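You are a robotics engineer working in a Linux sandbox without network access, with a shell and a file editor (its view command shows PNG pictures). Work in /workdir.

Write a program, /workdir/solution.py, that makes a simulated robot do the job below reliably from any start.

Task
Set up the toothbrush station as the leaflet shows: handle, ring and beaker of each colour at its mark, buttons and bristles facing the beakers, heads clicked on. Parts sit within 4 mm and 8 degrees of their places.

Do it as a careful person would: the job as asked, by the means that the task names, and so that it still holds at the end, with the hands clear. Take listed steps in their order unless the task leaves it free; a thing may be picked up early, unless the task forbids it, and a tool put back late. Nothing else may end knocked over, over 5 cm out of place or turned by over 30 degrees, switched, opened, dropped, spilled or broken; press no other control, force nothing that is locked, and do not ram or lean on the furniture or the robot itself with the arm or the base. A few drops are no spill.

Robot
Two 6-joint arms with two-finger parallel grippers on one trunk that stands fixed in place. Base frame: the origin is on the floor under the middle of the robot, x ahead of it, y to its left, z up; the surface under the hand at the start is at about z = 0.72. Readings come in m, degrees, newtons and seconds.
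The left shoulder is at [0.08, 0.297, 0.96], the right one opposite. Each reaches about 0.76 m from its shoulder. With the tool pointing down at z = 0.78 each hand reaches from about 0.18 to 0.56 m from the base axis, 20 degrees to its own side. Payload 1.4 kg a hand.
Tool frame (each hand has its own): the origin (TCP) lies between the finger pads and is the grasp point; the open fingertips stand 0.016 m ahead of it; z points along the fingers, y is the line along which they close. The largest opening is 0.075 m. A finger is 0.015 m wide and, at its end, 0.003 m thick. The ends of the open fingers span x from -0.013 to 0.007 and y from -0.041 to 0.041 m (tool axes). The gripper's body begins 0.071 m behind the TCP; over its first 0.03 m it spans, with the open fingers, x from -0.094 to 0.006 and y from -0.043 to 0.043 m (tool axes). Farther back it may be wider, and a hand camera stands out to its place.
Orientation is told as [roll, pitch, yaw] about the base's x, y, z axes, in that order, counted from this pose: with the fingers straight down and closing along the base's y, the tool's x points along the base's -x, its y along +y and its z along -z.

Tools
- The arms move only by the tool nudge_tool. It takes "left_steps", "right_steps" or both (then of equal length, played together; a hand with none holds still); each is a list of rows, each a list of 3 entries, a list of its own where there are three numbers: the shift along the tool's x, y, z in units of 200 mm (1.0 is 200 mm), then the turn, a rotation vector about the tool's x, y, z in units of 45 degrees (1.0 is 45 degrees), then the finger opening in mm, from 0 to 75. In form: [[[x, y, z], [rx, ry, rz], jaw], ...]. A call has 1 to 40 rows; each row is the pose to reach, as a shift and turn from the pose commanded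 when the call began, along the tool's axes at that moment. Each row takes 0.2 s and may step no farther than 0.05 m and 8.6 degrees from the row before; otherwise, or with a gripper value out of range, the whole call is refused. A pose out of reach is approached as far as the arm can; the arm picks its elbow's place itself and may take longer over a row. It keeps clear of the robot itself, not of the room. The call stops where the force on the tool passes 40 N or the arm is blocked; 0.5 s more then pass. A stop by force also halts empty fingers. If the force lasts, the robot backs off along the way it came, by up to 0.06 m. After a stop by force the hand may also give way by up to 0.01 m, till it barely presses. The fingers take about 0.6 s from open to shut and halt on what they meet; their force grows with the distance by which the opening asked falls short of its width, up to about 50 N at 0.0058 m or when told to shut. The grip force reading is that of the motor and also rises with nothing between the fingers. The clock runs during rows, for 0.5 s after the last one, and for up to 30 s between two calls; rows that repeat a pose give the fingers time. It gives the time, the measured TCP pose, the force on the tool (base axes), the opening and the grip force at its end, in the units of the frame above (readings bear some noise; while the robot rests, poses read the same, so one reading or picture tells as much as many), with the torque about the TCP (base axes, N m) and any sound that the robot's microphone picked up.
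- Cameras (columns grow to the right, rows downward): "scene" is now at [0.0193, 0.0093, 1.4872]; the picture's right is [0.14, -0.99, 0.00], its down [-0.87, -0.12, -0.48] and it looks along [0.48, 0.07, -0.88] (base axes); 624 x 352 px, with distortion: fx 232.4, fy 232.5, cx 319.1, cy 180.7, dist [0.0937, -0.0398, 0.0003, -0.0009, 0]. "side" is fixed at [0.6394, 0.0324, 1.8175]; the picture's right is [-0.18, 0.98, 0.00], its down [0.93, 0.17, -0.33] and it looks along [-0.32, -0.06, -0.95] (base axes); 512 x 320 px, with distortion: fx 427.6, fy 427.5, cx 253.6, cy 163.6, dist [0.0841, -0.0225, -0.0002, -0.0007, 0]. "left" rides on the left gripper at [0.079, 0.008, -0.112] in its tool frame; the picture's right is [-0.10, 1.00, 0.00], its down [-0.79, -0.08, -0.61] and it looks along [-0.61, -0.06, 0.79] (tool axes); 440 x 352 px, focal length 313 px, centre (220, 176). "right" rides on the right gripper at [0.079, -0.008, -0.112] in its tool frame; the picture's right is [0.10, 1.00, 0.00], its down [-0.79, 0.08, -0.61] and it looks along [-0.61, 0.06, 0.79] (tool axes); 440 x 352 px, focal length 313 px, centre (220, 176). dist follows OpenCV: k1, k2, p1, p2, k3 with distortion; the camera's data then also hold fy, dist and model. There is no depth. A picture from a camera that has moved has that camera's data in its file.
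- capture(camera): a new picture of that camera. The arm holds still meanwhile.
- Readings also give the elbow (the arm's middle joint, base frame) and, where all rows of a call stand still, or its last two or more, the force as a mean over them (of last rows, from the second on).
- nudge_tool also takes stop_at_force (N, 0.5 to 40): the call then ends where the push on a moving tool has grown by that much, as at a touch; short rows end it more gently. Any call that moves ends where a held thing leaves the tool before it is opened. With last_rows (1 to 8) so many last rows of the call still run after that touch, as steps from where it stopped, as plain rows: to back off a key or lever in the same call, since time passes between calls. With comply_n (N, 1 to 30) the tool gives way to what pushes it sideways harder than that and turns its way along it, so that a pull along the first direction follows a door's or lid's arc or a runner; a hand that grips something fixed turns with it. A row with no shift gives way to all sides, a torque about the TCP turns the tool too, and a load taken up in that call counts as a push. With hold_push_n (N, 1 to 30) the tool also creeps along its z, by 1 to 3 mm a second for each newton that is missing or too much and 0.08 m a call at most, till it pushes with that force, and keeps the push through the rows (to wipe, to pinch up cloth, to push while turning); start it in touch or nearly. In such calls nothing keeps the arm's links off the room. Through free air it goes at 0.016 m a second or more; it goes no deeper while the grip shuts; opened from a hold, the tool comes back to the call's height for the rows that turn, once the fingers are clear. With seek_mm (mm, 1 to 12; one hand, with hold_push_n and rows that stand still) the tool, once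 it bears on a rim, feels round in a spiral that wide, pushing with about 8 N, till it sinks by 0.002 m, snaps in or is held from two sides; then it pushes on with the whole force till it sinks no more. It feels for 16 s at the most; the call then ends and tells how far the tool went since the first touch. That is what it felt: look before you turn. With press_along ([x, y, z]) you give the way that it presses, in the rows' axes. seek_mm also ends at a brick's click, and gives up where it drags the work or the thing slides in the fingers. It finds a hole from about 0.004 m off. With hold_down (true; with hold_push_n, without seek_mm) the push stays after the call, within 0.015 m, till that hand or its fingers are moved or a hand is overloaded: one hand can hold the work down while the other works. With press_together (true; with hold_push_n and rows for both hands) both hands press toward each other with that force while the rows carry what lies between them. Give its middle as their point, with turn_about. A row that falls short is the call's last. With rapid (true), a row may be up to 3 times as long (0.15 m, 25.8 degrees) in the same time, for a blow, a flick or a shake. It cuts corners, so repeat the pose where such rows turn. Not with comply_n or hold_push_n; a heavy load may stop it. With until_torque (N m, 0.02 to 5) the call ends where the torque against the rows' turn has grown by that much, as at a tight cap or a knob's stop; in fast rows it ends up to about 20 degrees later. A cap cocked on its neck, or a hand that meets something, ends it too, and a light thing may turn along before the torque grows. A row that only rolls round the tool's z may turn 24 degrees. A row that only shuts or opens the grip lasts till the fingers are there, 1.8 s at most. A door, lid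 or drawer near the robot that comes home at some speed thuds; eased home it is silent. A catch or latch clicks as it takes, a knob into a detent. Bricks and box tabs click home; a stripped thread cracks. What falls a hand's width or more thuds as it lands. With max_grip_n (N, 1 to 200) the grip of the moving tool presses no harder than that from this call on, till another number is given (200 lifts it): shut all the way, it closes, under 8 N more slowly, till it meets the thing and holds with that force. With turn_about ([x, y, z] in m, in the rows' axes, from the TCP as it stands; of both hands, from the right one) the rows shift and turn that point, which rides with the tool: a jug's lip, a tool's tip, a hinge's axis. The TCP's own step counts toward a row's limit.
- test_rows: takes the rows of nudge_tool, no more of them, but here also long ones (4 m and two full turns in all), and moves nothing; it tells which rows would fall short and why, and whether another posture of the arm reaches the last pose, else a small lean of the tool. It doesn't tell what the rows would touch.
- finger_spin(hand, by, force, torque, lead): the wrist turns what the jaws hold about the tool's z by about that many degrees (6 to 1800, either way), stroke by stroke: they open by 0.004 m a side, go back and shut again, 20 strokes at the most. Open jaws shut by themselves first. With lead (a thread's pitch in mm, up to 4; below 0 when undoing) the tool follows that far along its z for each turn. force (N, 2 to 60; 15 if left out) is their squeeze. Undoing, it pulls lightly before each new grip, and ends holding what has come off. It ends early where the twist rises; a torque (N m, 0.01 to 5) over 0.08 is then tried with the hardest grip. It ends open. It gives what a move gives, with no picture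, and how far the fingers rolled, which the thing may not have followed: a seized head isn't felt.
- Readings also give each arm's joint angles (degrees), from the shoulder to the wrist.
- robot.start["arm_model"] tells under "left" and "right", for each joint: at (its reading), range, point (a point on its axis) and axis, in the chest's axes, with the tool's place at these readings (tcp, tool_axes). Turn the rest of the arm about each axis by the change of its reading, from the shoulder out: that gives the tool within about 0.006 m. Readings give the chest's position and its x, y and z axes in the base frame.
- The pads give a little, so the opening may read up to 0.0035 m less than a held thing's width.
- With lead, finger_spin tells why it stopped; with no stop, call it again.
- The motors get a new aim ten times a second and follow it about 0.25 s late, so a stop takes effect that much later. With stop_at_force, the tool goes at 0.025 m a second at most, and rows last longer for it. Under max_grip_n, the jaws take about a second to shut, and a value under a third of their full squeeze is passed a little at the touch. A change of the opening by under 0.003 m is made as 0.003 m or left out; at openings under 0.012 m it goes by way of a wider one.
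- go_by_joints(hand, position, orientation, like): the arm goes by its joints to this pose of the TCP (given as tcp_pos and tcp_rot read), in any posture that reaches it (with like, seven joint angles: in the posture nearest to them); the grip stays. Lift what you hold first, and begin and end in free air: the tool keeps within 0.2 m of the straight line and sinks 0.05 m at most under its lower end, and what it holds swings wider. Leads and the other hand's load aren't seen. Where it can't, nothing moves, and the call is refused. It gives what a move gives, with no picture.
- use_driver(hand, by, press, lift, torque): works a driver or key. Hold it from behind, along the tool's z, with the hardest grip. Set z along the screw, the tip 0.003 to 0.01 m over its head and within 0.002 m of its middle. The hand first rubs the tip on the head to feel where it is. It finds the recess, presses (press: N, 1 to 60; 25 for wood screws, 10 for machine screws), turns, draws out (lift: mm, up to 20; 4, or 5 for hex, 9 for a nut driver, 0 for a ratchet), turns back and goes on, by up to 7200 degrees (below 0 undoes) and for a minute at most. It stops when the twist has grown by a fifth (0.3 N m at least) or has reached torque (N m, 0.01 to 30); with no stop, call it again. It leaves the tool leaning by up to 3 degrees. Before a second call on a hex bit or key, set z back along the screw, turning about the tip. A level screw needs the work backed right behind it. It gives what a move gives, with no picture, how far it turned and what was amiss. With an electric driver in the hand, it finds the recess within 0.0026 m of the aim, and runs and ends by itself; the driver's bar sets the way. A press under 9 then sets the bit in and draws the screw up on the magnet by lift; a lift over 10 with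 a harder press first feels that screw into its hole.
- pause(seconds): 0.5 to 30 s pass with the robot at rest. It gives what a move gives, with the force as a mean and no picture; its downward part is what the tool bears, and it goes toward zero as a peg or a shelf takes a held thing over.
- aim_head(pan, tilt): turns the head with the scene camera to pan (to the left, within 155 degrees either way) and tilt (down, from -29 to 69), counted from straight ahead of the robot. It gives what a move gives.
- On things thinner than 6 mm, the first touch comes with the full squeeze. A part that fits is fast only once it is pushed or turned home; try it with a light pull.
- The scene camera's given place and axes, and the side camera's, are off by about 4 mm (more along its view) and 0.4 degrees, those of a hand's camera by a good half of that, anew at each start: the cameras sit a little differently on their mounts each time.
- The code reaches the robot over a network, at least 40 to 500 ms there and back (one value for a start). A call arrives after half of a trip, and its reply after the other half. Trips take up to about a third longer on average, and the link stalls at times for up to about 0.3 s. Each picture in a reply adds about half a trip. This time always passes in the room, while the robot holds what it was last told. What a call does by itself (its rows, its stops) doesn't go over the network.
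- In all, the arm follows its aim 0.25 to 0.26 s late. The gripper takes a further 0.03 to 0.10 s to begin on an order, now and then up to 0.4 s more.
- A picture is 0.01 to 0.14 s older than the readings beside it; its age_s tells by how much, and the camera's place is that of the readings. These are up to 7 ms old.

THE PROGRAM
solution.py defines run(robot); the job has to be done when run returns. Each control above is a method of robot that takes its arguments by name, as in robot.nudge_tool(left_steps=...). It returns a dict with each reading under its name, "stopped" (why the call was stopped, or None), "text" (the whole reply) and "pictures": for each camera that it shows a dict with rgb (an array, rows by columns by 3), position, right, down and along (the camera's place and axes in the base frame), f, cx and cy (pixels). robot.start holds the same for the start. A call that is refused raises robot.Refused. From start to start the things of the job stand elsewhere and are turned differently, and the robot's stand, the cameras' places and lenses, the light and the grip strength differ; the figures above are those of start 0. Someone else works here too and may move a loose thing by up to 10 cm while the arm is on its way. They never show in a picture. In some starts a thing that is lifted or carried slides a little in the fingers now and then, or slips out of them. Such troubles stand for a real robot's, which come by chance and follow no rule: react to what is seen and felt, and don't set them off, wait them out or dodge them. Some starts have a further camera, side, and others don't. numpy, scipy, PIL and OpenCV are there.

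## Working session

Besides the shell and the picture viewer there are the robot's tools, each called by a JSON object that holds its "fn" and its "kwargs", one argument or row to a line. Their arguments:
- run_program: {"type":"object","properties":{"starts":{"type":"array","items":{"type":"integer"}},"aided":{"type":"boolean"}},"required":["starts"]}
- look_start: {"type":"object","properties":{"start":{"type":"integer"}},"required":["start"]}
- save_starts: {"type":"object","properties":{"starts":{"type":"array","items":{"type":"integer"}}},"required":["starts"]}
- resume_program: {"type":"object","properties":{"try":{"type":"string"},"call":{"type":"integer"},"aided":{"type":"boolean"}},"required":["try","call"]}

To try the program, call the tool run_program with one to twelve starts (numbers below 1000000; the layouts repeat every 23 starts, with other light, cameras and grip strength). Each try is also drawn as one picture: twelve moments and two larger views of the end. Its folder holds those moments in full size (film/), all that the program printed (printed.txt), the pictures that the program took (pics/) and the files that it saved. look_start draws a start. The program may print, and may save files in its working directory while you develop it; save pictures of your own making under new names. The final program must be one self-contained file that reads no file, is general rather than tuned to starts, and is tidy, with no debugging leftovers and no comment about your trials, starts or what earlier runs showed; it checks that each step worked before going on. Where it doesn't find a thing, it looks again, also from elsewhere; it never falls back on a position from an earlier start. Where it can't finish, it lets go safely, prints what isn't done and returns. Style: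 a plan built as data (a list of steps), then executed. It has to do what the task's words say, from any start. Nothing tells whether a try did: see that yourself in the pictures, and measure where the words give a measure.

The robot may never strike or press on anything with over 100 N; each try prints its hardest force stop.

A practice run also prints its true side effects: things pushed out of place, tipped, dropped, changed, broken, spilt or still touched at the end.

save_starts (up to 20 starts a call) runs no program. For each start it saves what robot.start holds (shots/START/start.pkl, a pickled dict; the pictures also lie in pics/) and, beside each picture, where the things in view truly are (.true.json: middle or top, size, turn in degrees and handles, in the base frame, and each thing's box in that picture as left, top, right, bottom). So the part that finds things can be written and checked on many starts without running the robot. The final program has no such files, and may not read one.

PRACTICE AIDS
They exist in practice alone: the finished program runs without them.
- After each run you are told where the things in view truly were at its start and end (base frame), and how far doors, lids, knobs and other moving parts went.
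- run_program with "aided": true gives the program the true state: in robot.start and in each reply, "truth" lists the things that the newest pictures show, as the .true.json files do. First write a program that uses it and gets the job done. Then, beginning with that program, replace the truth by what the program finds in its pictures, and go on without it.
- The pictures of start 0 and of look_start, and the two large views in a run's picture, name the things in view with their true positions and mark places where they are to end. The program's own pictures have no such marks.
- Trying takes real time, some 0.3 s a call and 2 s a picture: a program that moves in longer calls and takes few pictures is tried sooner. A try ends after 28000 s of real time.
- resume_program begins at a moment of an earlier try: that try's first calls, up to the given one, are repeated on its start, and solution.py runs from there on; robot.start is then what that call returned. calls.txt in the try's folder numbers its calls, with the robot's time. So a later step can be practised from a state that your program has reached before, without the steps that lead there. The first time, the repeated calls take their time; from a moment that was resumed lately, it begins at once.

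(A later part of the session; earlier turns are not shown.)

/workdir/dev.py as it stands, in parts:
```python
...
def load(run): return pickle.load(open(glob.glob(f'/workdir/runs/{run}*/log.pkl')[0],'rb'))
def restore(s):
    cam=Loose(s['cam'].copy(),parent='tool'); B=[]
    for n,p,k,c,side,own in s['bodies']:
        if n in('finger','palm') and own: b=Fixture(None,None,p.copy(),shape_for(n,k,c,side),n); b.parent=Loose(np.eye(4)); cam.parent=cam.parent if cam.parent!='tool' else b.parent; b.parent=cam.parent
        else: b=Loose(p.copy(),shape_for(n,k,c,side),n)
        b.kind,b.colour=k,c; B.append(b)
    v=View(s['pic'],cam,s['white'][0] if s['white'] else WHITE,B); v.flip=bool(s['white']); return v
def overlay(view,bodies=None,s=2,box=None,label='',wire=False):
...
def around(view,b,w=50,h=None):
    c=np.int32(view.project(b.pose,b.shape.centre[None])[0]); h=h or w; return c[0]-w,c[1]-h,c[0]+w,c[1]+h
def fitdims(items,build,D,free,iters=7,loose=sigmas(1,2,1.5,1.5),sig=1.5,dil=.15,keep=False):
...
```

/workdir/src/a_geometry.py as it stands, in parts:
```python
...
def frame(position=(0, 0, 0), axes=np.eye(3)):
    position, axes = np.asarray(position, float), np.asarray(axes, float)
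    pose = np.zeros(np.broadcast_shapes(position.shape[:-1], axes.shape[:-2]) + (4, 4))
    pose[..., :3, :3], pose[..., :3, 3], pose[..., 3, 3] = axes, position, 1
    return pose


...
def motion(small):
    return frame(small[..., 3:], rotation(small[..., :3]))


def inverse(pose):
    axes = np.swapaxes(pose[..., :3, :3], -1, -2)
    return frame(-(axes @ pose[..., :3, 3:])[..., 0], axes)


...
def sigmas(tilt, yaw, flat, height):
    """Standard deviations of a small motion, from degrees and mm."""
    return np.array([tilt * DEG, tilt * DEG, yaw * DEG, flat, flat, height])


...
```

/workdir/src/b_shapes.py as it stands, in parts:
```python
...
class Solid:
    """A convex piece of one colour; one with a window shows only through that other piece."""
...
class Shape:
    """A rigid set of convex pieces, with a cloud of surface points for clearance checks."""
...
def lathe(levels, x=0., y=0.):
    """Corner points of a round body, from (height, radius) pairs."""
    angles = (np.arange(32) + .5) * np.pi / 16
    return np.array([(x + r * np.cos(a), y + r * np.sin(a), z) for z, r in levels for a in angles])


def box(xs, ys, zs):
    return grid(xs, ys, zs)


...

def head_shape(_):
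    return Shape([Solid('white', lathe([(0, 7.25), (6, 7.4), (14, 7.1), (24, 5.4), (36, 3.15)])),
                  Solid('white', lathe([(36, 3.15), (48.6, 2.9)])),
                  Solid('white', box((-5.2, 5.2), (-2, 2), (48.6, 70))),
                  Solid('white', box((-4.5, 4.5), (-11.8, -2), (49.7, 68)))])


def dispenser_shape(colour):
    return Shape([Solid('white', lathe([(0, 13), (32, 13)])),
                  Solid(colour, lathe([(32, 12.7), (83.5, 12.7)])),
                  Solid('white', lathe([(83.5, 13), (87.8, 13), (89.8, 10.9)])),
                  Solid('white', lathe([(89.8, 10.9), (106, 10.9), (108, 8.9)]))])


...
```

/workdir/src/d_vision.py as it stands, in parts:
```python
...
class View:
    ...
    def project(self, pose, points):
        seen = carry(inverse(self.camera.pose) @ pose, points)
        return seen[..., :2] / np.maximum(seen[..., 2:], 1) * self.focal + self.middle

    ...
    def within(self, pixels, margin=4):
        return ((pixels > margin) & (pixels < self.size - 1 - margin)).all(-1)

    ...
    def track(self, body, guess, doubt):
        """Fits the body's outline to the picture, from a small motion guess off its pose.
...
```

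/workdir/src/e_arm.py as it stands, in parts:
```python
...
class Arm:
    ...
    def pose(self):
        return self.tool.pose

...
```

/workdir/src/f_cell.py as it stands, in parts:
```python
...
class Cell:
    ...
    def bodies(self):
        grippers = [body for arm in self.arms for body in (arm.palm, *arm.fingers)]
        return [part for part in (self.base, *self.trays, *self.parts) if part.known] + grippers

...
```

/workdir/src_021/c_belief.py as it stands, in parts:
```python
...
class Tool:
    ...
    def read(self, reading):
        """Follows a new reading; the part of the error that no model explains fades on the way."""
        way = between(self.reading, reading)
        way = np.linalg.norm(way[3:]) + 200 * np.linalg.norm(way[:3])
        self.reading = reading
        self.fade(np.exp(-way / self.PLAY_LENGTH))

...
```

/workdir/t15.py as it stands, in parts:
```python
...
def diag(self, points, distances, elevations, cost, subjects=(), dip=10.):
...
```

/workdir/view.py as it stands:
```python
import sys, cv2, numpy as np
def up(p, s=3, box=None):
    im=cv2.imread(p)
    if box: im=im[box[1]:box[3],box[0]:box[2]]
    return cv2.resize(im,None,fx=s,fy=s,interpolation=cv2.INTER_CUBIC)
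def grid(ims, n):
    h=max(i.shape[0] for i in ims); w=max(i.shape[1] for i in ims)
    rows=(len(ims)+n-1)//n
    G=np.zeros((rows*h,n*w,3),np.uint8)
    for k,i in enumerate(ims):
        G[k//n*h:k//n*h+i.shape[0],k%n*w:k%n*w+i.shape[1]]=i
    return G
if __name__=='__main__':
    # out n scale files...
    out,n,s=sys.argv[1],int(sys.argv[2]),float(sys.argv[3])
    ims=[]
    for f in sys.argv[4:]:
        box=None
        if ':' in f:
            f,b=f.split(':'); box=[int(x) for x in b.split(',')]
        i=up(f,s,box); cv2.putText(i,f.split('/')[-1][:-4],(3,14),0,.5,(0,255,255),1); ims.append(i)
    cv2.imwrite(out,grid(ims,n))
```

View /workdir/v/a.png

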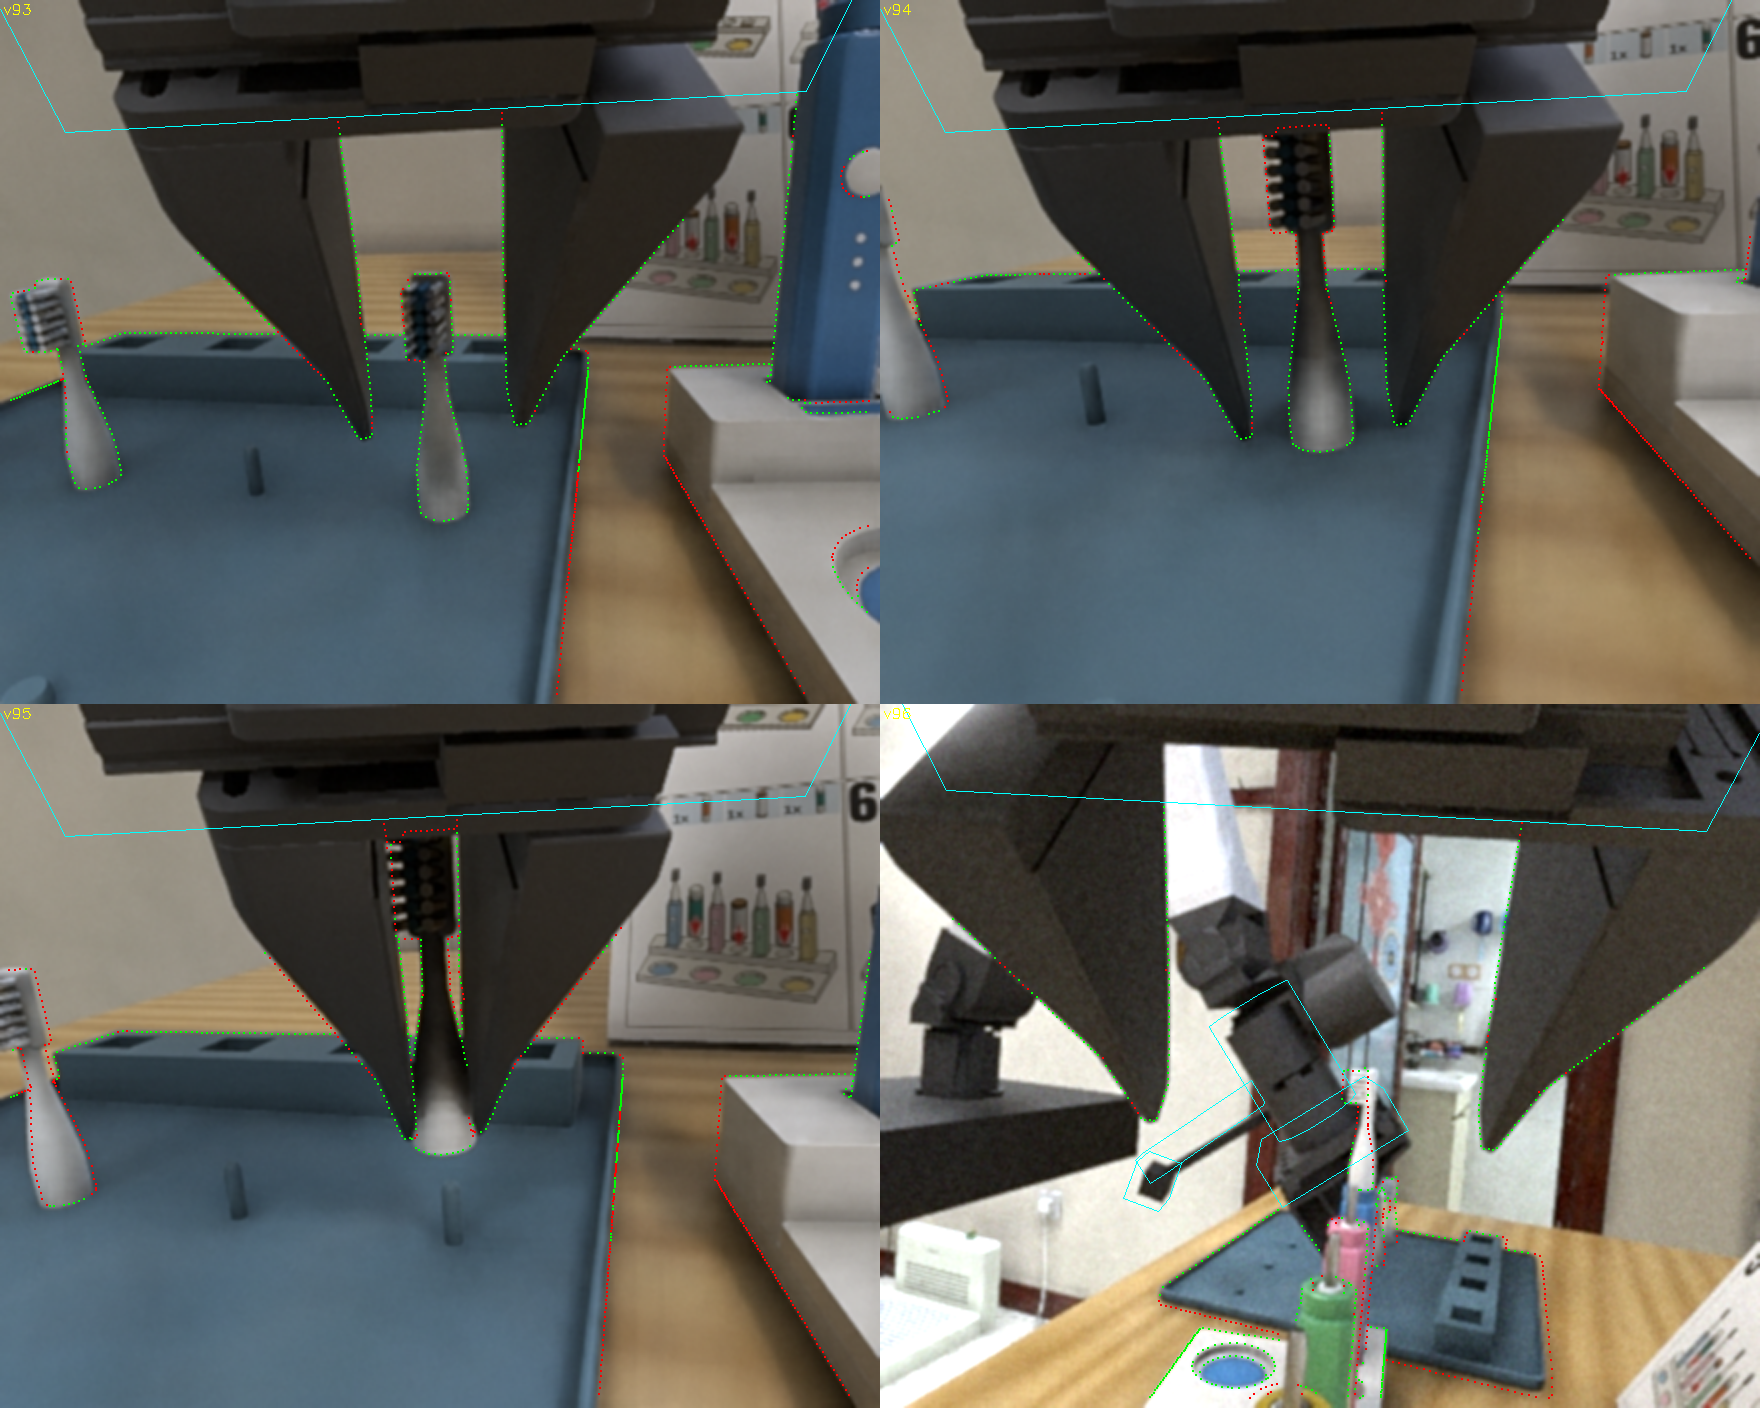

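```bash
cd /workdir; grep -l -i "head" shots/*/pics/*.true.json runs/*/*.txt 2>/dev/null | head -3; python3 - <<'E'
import pickle,json,glob
names=set()
for f in glob.glob('/workdir/shots/*/**/*.true.json',recursive=True):
    d=json.load(open(f)); d=d['things'] if isinstance(d,dict) else d
    for t in d: names.add(t['name'])
print(names)
E
cat > t28.py <<'E'
from dev import *
ims=[]
for st in (24,26,30,33,35,38,40,45):
    L=load(f'023_start{st}'); done=set()
    for k,s in enumerate(L['views']):
        if 'head' not in s['note'] or s['note'] in done or not s['white']: continue
        v=restore(s); name=s['note'][11:]
        b=[b for b in v.bodies if b.name==name]
        if not b: continue
        b=b[0]; d=np.linalg.norm(b.pose[:3,3]-v.camera.pose[:3,3])
        if b.pose[2,3]>865 and b.pose[2,3]<885 and d>175:
            done.add(s['note']); c=np.int32(v.project(b.pose,np.array([[0,0,3.]]))[0])
            ims.append(overlay(v,s=5,box=(c[0]-22,c[1]-28,c[0]+22,c[1]+32),label=f'{st}{name[0]} v{k} {d:.0f}'))
cv2.imwrite('v/a.png',tiles(ims,8))
E
rm -f v/a.png; python3 t28.py
```

```text
shots/14/pics/000_left.true.json
shots/14/pics/000_right.true.json
shots/14/pics/000_scene.true.json
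{'pink brush handle', 'yellow marker ring', 'green brush handle', 'blue rinsing beaker', 'green rinsing beaker', 'yellow brush handle', 'toothbrush station base', 'pink marker ring', 'pink rinsing beaker', 'sand timer', 'blue marker ring', 'mint toothpaste dispenser', 'brush head', 'orange toothpaste dispenser', 'blue brush handle', 'yellow rinsing beaker', 'green marker ring'}
```

View /workdir/v/a.png

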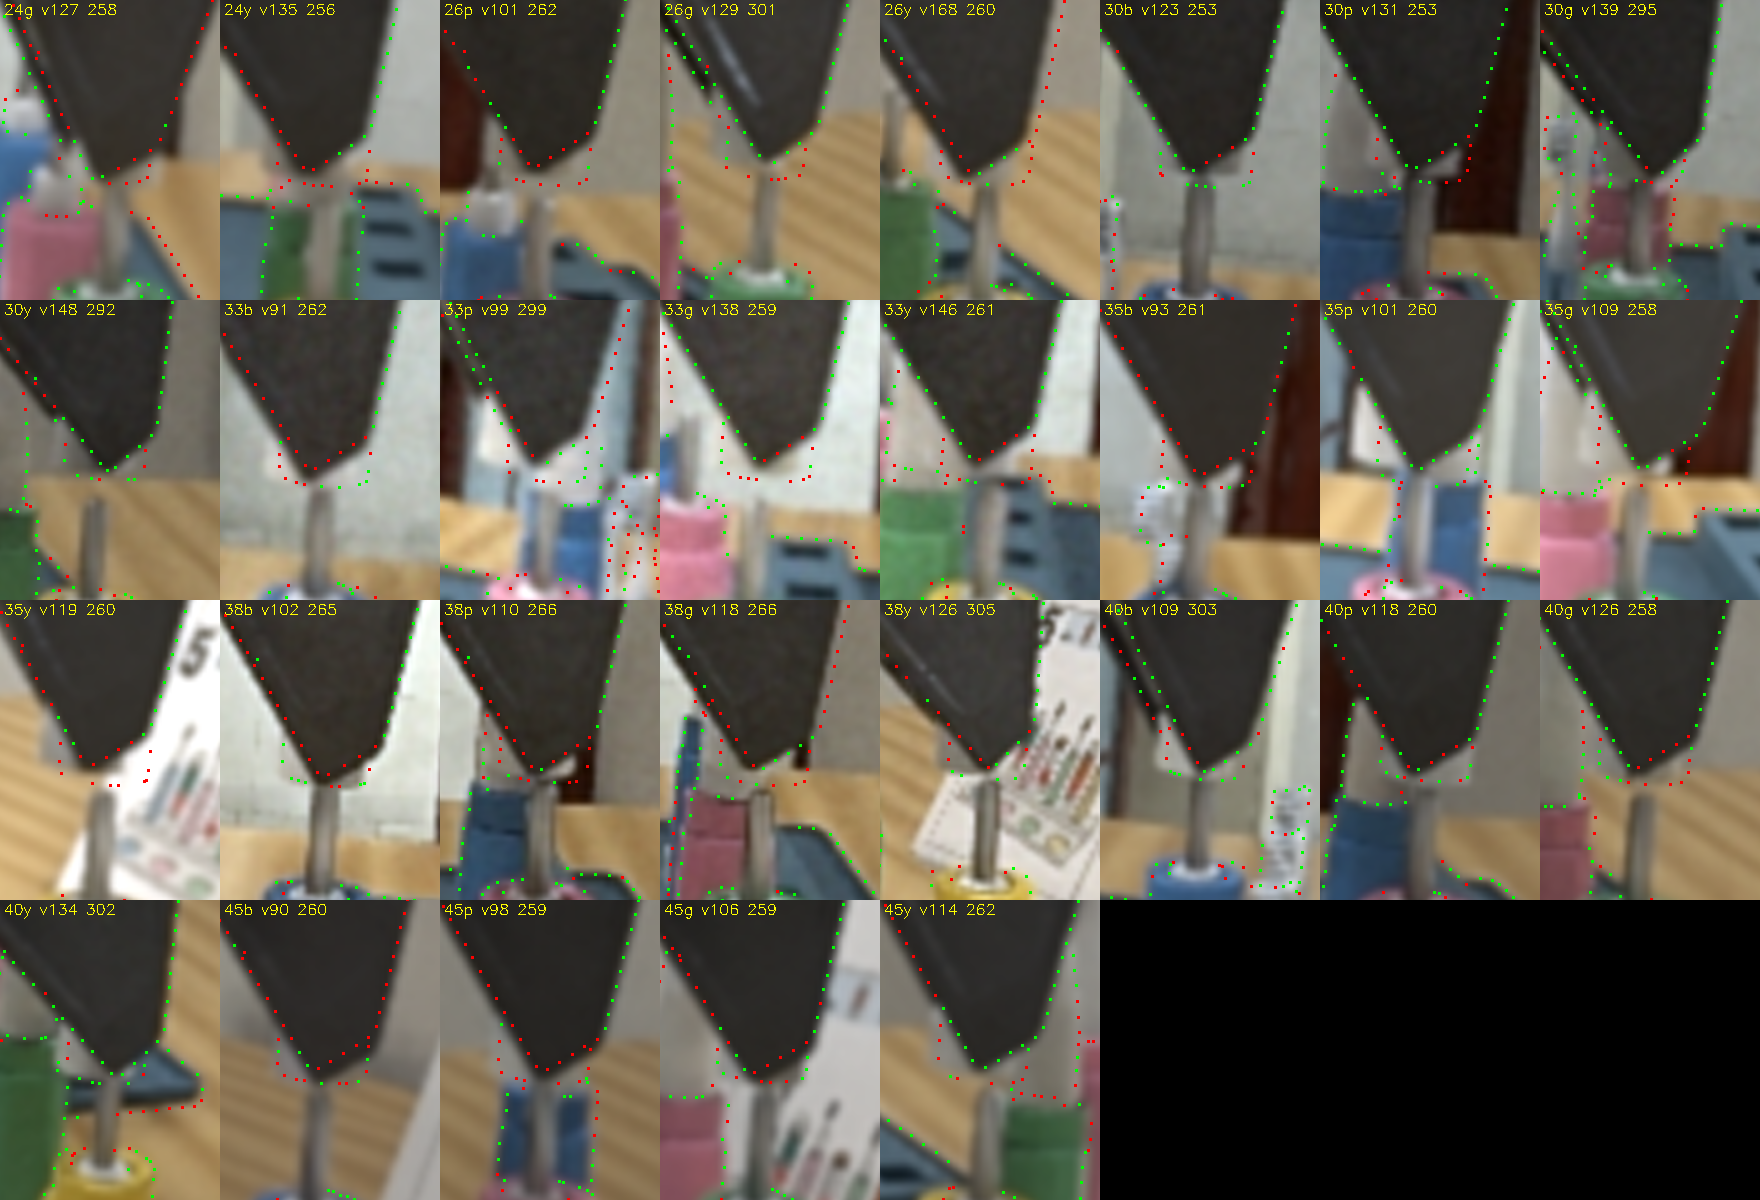

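```bash
cd /workdir; python3 - <<'E'
import pickle,json,glob
n=0
for f in sorted(glob.glob('/workdir/shots/*/**/*.true.json',recursive=True)):
    d=json.load(open(f)); d=d['things'] if isinstance(d,dict) else d
    for t in d:
        if 'head' in t['name'] and n<6: print(f[15:],t); n+=1
E
cat > t29.py <<'E'
from dev import *
ims=[]
for st in (26,30,33,35,38,45):
    L=load(f'023_start{st}'); done=set()
    for k,s in enumerate(L['views']):
        if 'green head' not in s['note'] or not s['white']: continue
        v=restore(s); name=s['note'][11:]
        b=[b for b in v.bodies if b.name==name][0]; d=np.linalg.norm(b.pose[:3,3]-v.camera.pose[:3,3])
        if b.pose[2,3]<735 and d<165 and st not in done:
            done.add(st); c=np.int32(v.project(b.pose,np.array([[0,0,35.]]))[0])
            ims.append(overlay(v,s=5,box=(c[0]-30,c[1]-95,c[0]+30,c[1]+105),label=f'{st}{name[0]} v{k} {d:.0f}'))
cv2.imwrite('v/a.png',tiles(ims,8))
E
rm -f v/a.png; python3 t29.py
```

```text
14/pics/000_left.true.json {'name': 'brush head', 'centre': [0.373, 0.458, 0.76], 'size': [0.014, 0.019, 0.07], 'yaw': -90.0, 'tilt': 0, 'foot_top_z': [0.725, 0.795], 'box': [327, 42, 364, 82]}
14/pics/000_left.true.json {'name': 'brush head', 'centre': [0.373, 0.396, 0.76], 'size': [0.014, 0.019, 0.07], 'yaw': -90.0, 'tilt': 0, 'foot_top_z': [0.725, 0.795], 'box': [266, 43, 288, 82]}
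14/pics/000_left.true.json {'name': 'brush head', 'centre': [0.373, 0.334, 0.76], 'size': [0.014, 0.019, 0.07], 'yaw': -90.0, 'tilt': 0, 'foot_top_z': [0.725, 0.795], 'box': [203, 43, 219, 83]}
14/pics/000_right.true.json {'name': 'brush head', 'centre': [0.373, 0.458, 0.76], 'size': [0.014, 0.019, 0.07], 'yaw': -90.0, 'tilt': 0, 'foot_top_z': [0.725, 0.795]}
14/pics/000_right.true.json {'name': 'brush head', 'centre': [0.373, 0.396, 0.76], 'size': [0.014, 0.019, 0.07], 'yaw': -90.0, 'tilt': 0, 'foot_top_z': [0.725, 0.795]}
14/pics/000_right.true.json {'name': 'brush head', 'centre': [0.373, 0.334, 0.76], 'size': [0.014, 0.019, 0.07], 'yaw': -90.0, 'tilt': 0, 'foot_top_z': [0.725, 0.795]}
```

View /workdir/v/a.png

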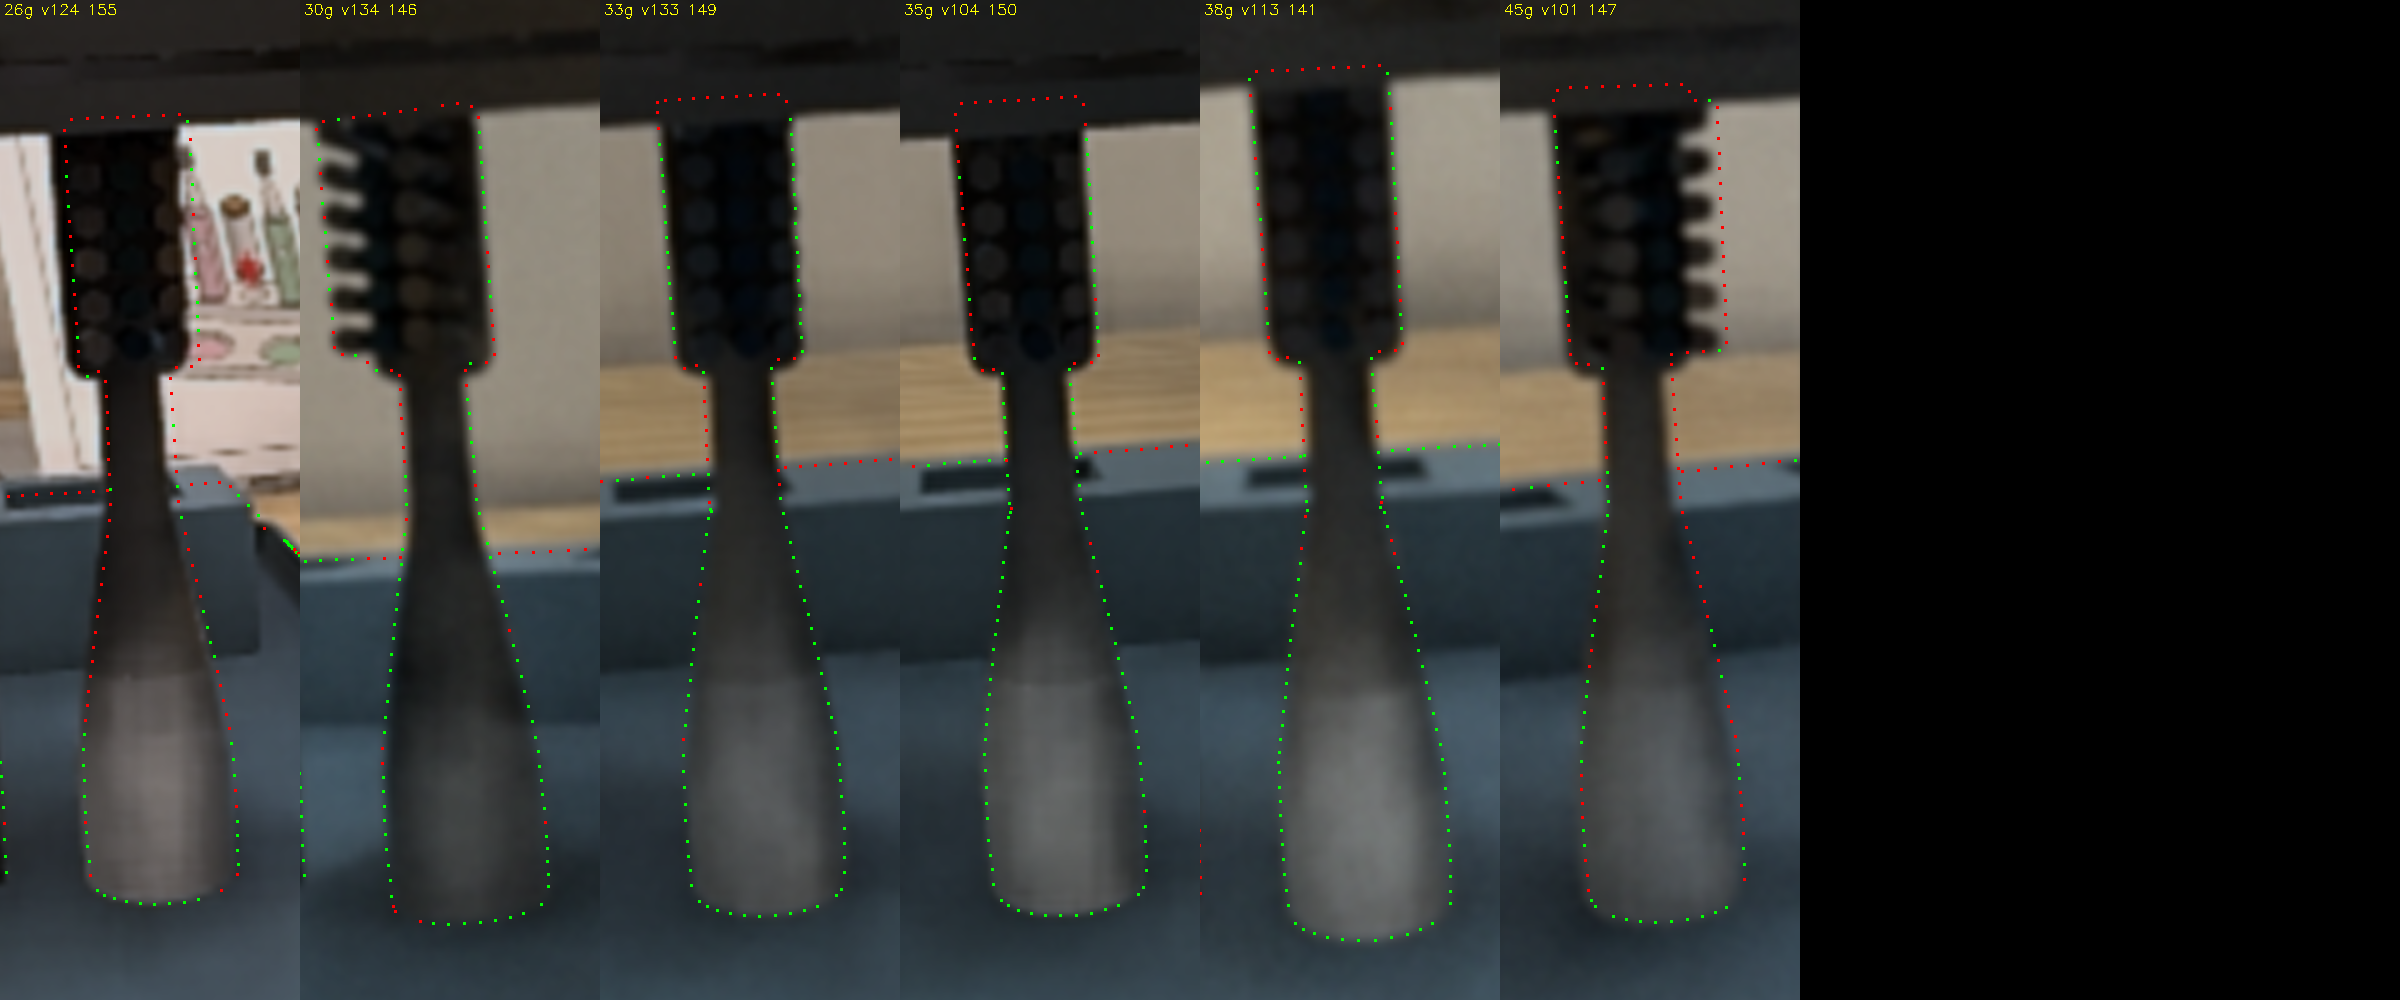

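```bash
cd /workdir; cat > t30.py <<'E'
from dev import *
items=[]
for st in (24,25,26,30,33,35,37,38,40,45):
    L=load(f'023_start{st}')
    for k,s in enumerate(L['views']):
        if not s['white'] or not('head' in s['note'] or 'ring' in s['note']): continue
        v=None
        for i,(n,p,kind,*_) in enumerate(s['bodies']):
            d=np.linalg.norm(p[:3,3]-s['cam'][:3,3])
            if kind=='head' and p[2,3]<730 and 150<d<230:
                v=v or restore(s); b=v.bodies[i]
                if not v.within(v.project(b.pose,np.array([[0,0,0],[0,0,70.]])),12).all(): continue
                D=np.diag(sigmas(1,3,2,2)**2); f=v.track(b,np.zeros(6),D)
                if f.count>62 and f.share>.8: b.pose=b.pose@motion(f.small); items.append((v,b))
print(len(items))
items=items[::max(1,len(items)//70)]
def build(c,D):
    g=D['g']
    return Shape([Solid('white', lathe([(0,D['r0']-.4),(.6, D['r0']), (6, D['r6']), (14, D['r14']), (24, D['r24']), (D['zn'], D['rn'])])),
                  Solid('white', lathe([(D['zn'], D['rn']), (D['zb'], D['rb'])])),
                  Solid('white', np.r_[box((-D['w'], D['w']), (-D['t0'], D['t1']), (D['zb']+1, 69)),box((1-D['w'], D['w']-1), (-D['t0'], D['t1']), (D['zb'], 70))]),
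                  Solid('white', box((-D['bw'], D['bw']), (-D['bl'], -D['t0']), (D['b0'], D['b1'])))])
D=dict(g=0,r0=7,r6=7.05,r14=6.8,r24=5.2,zn=36,rn=3,zb=48,rb=2.7,w=5.1,t0=2,t1=2,bw=4.4,bl=11.8,b0=49.5,b1=68)
D=fitdims(items,build,D,['r0','r6','r14','r24','zn','rn','zb','rb','w','t1','bw','bl','b0','b1'],iters=6,sig=.3,dil=.1,loose=sigmas(1,3,3,3))
cv2.imwrite('v/a.png',tiles([overlay(v,[b],s=5,box=around(v,b,28,70)) for v,b in items[::len(items)//7][:7]],7))
E
rm -f v/a.png; time python3 t30.py
```

```text
215
r0=7.26±0.02 r6=7.35±0.01 r14=7.11±0.01 r24=5.43±0.01 zn=35.50±0.06 rn=3.23±0.01 zb=47.54±0.03 rb=2.76±0.02 w=5.06±0.02 t1=1.87±0.05 bw=4.39±0.03 bl=11.64±0.07 b0=49.54±0.04 b1=67.91±0.03 | share 0.93 med 0.18 72
real	0m25.787s
user	0m24.637s
sys	0m0.861s
```

View /workdir/v/a.png

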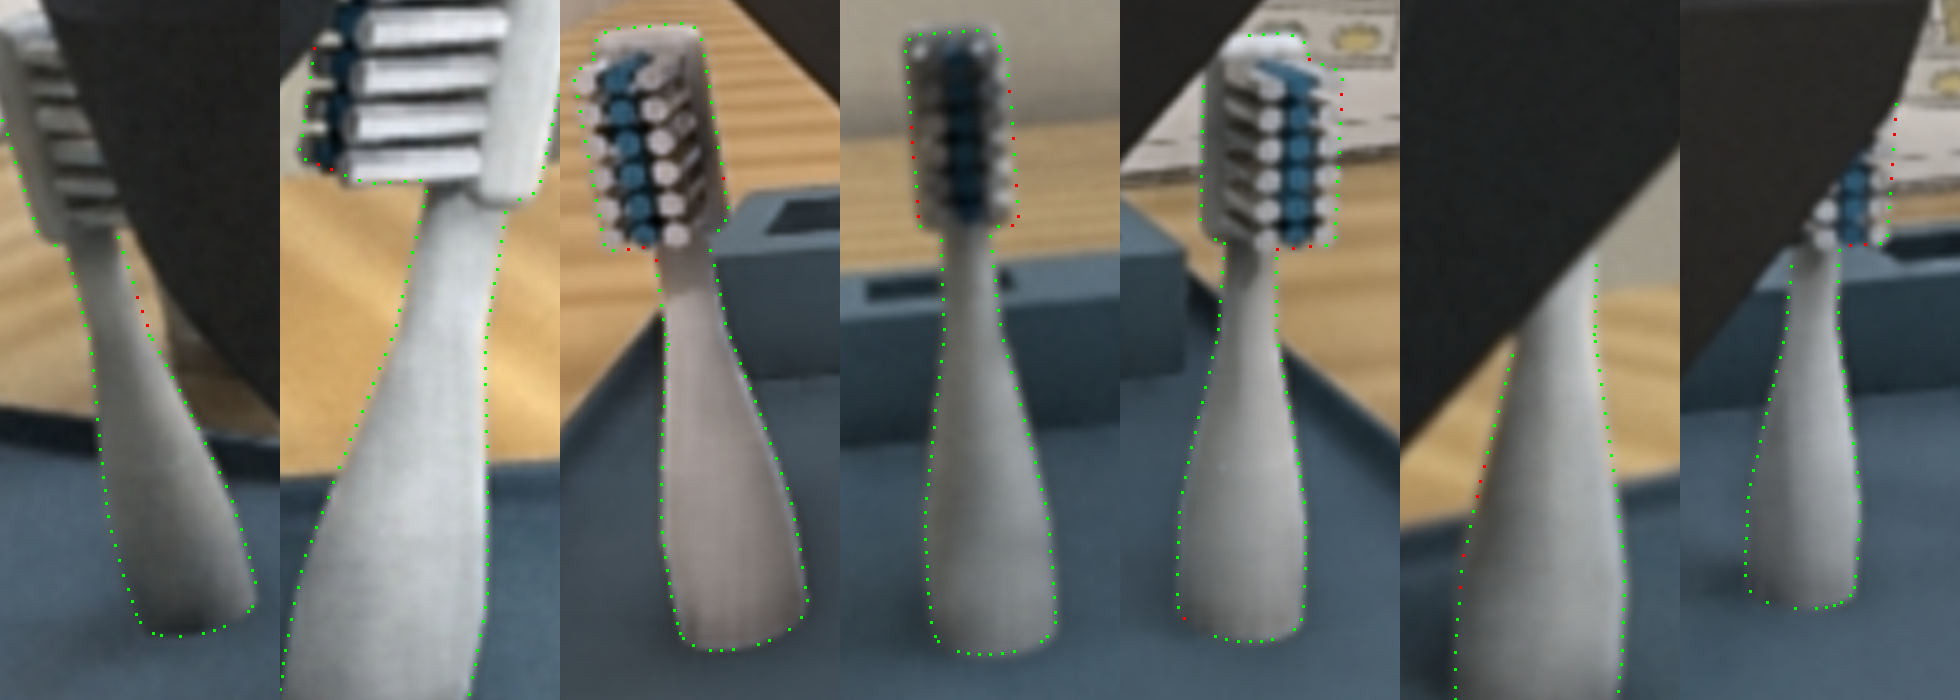

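```bash
cd /workdir; python3 - <<'E'
import re
p='src/b_shapes.py'; s=open(p).read()
a=s.index('def head_shape'); b=s.index('def dispenser_shape')
s=s[:a]+'''def head_shape(_):
    neck, brush = 35.5, 47.5
    return Shape([Solid('white', lathe([(0, 6.85), (.6, 7.25), (6, 7.3), (14, 7.05), (24, 5.4), (neck, 3.2)])),
                  Solid('white', lathe([(neck, 3.2), (brush, 2.75)])),
                  Solid('white', np.r_[box((-5, 5), (-2, 2), (brush + 1, 69)), box((-4, 4), (-2, 2), (brush, 70))]),
                  Solid('white', box((-4.4, 4.4), (-11.7, -2), (49.5, 68)))])


'''+s[b:]
open(p,'w').write(s)
E
cat > t31.py <<'E'
from dev import *
ims=[]
for st in (24,26,30,33,35,38,40,45):
    L=load(f'023_start{st}'); done=set(); delta={}
    for k,s in enumerate(L['views']):
        if 'head' not in s['note'] or s['note'] in done or not s['white']: continue
        v=restore(s); name=s['note'][11:]
        b=[b for b in v.bodies if b.name==name]
        if not b: continue
        b=b[0]; d=np.linalg.norm(b.pose[:3,3]-v.camera.pose[:3,3])
        if d<165 and b.pose[2,3]<730:
            f=v.track(b,np.zeros(6),np.diag(sigmas(.7,3,3,3)**2)); pre=inverse(v.camera.pose)@b.pose@motion(f.small); fi=f
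        if d<165 and b.pose[2,3]>860: delta[name]=inverse(b.pose)@v.camera.pose@pre
        if b.pose[2,3]>865 and b.pose[2,3]<885 and d>175:
            done.add(s['note']); c=np.int32(v.project(b.pose,np.array([[0,0,3.]]))[0])
            fing=[x for x in v.bodies if x.name=='finger' and not isinstance(x,Fixture)]; fing=min(fing,key=lambda x:np.linalg.norm(x.pose[:3,3]-v.camera.pose[:3,3]))
            f=v.track(fing,np.zeros(6),np.diag(sigmas(.3,.3,1.5,1.5)**2)); W=fing.pose@motion(f.small)@inverse(fing.pose)
            D=delta[name]; print(st,name,D[:3,3],'finger',f.count,round(f.share,2),f.small[3:])
            fing.pose=W@fing.pose; b.pose=W@b.pose@frame(D[:3,3])
            ims.append(overlay(v,[b,fing],s=5,box=(c[0]-22,c[1]-28,c[0]+22,c[1]+22),label=f'{st}{name[0]} v{k} {d:.0f}'))
cv2.imwrite('v/a.png',tiles(ims,8))
E
rm -f v/a.png; python3 t31.py
```

```text
24 green head [-0.93 -5.76 -3.13] finger 65 0.92 [-0.23 -0.35  0.87]
24 yellow head [-0.32 -2.8  -1.06] finger 64 0.85 [ 1.28 -0.13  0.51]
26 pink head [ 1.89 -2.9   1.7 ] finger 63 0.86 [ 0.68 -0.3   1.2 ]
26 green head [ 0.16 -0.92  1.87] finger 54 0.91 [ 0.22  0.08 -0.15]
26 yellow head [-1.51 -1.12 -0.52] finger 65 0.86 [ 2.   -0.15 -0.07]
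30 blue head [-0.4  -1.62 -2.62] finger 66 0.88 [ 0.19 -0.08  0.66]
30 pink head [-1.18 -1.22 -0.37] finger 68 0.87 [ 0.43 -0.26  0.99]
30 green head [-1.38 -0.56 -1.98] finger 55 0.83 [ 0.81 -0.05  0.29]
30 yellow head [-1.41 -1.41 -2.25] finger 57 0.82 [ 0.35 -0.12  0.24]
33 blue head [-1.48 -2.03  0.47] finger 62 0.85 [ 1.63 -0.42  1.39]
33 pink head [ 0.06 -0.52 -0.45] finger 55 0.69 [ 0.31  0.75 -1.28]
33 green head [-0.66 -1.53  1.17] finger 65 0.91 [0.66 0.1  0.76]
33 yellow head [ 0.27 -1.09 -0.67] finger 65 0.94 [0.55 0.05 0.82]
35 blue head [-0.68 -1.67  0.25] finger 64 0.77 [ 0.92 -0.64  1.84]
35 pink head [-2.59  1.36 -2.57] finger 63 0.83 [0.31 0.12 0.21]
35 green head [-0.1  -2.91  1.07] finger 65 0.91 [ 0.37 -0.33  0.67]
35 yellow head [-2.75 -2.62 -0.51] finger 64 0.81 [ 1.34 -0.49  1.15]
38 blue head [-2.05 -2.15 -0.29] finger 64 0.86 [ 1.12 -0.31  1.33]
38 pink head [-1.33  0.39 -1.38] finger 62 0.89 [ 1.11 -0.25  0.76]
38 green head [-1.14 -0.38  0.95] finger 62 0.87 [ 1.72 -0.23 -0.08]
38 yellow head [-2.08 -0.7  -0.42] finger 52 0.85 [ 2.05 -0.38  1.28]
40 blue head [-0.87 -1.31 -1.3 ] finger 54 0.91 [ 1.23  0.28 -0.21]
40 pink head [-0.32  0.62 -0.32] finger 65 0.86 [ 0.82 -0.11  0.76]
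40 green head [-1.62 -0.68 -0.08] finger 66 0.91 [ 0.39 -0.24  1.37]
40 yellow head [ 3.22  2.27 -1.01] finger 50 0.92 [ 0.51 -0.13  0.16]
45 blue head [-0.61 -1.03 -1.42] finger 66 0.88 [ 0.84 -0.5   2.26]
45 pink head [ 1.3  -1.42 -0.23] finger 63 0.88 [ 1.17 -0.22  1.39]
45 green head [-0.42 -0.9  -0.44] finger 63 0.88 [ 0.94 -0.53  1.89]
45 yellow head [ 1.5  -1.78  0.21] finger 63 0.9 [ 0.88 -0.35  0.41]
```

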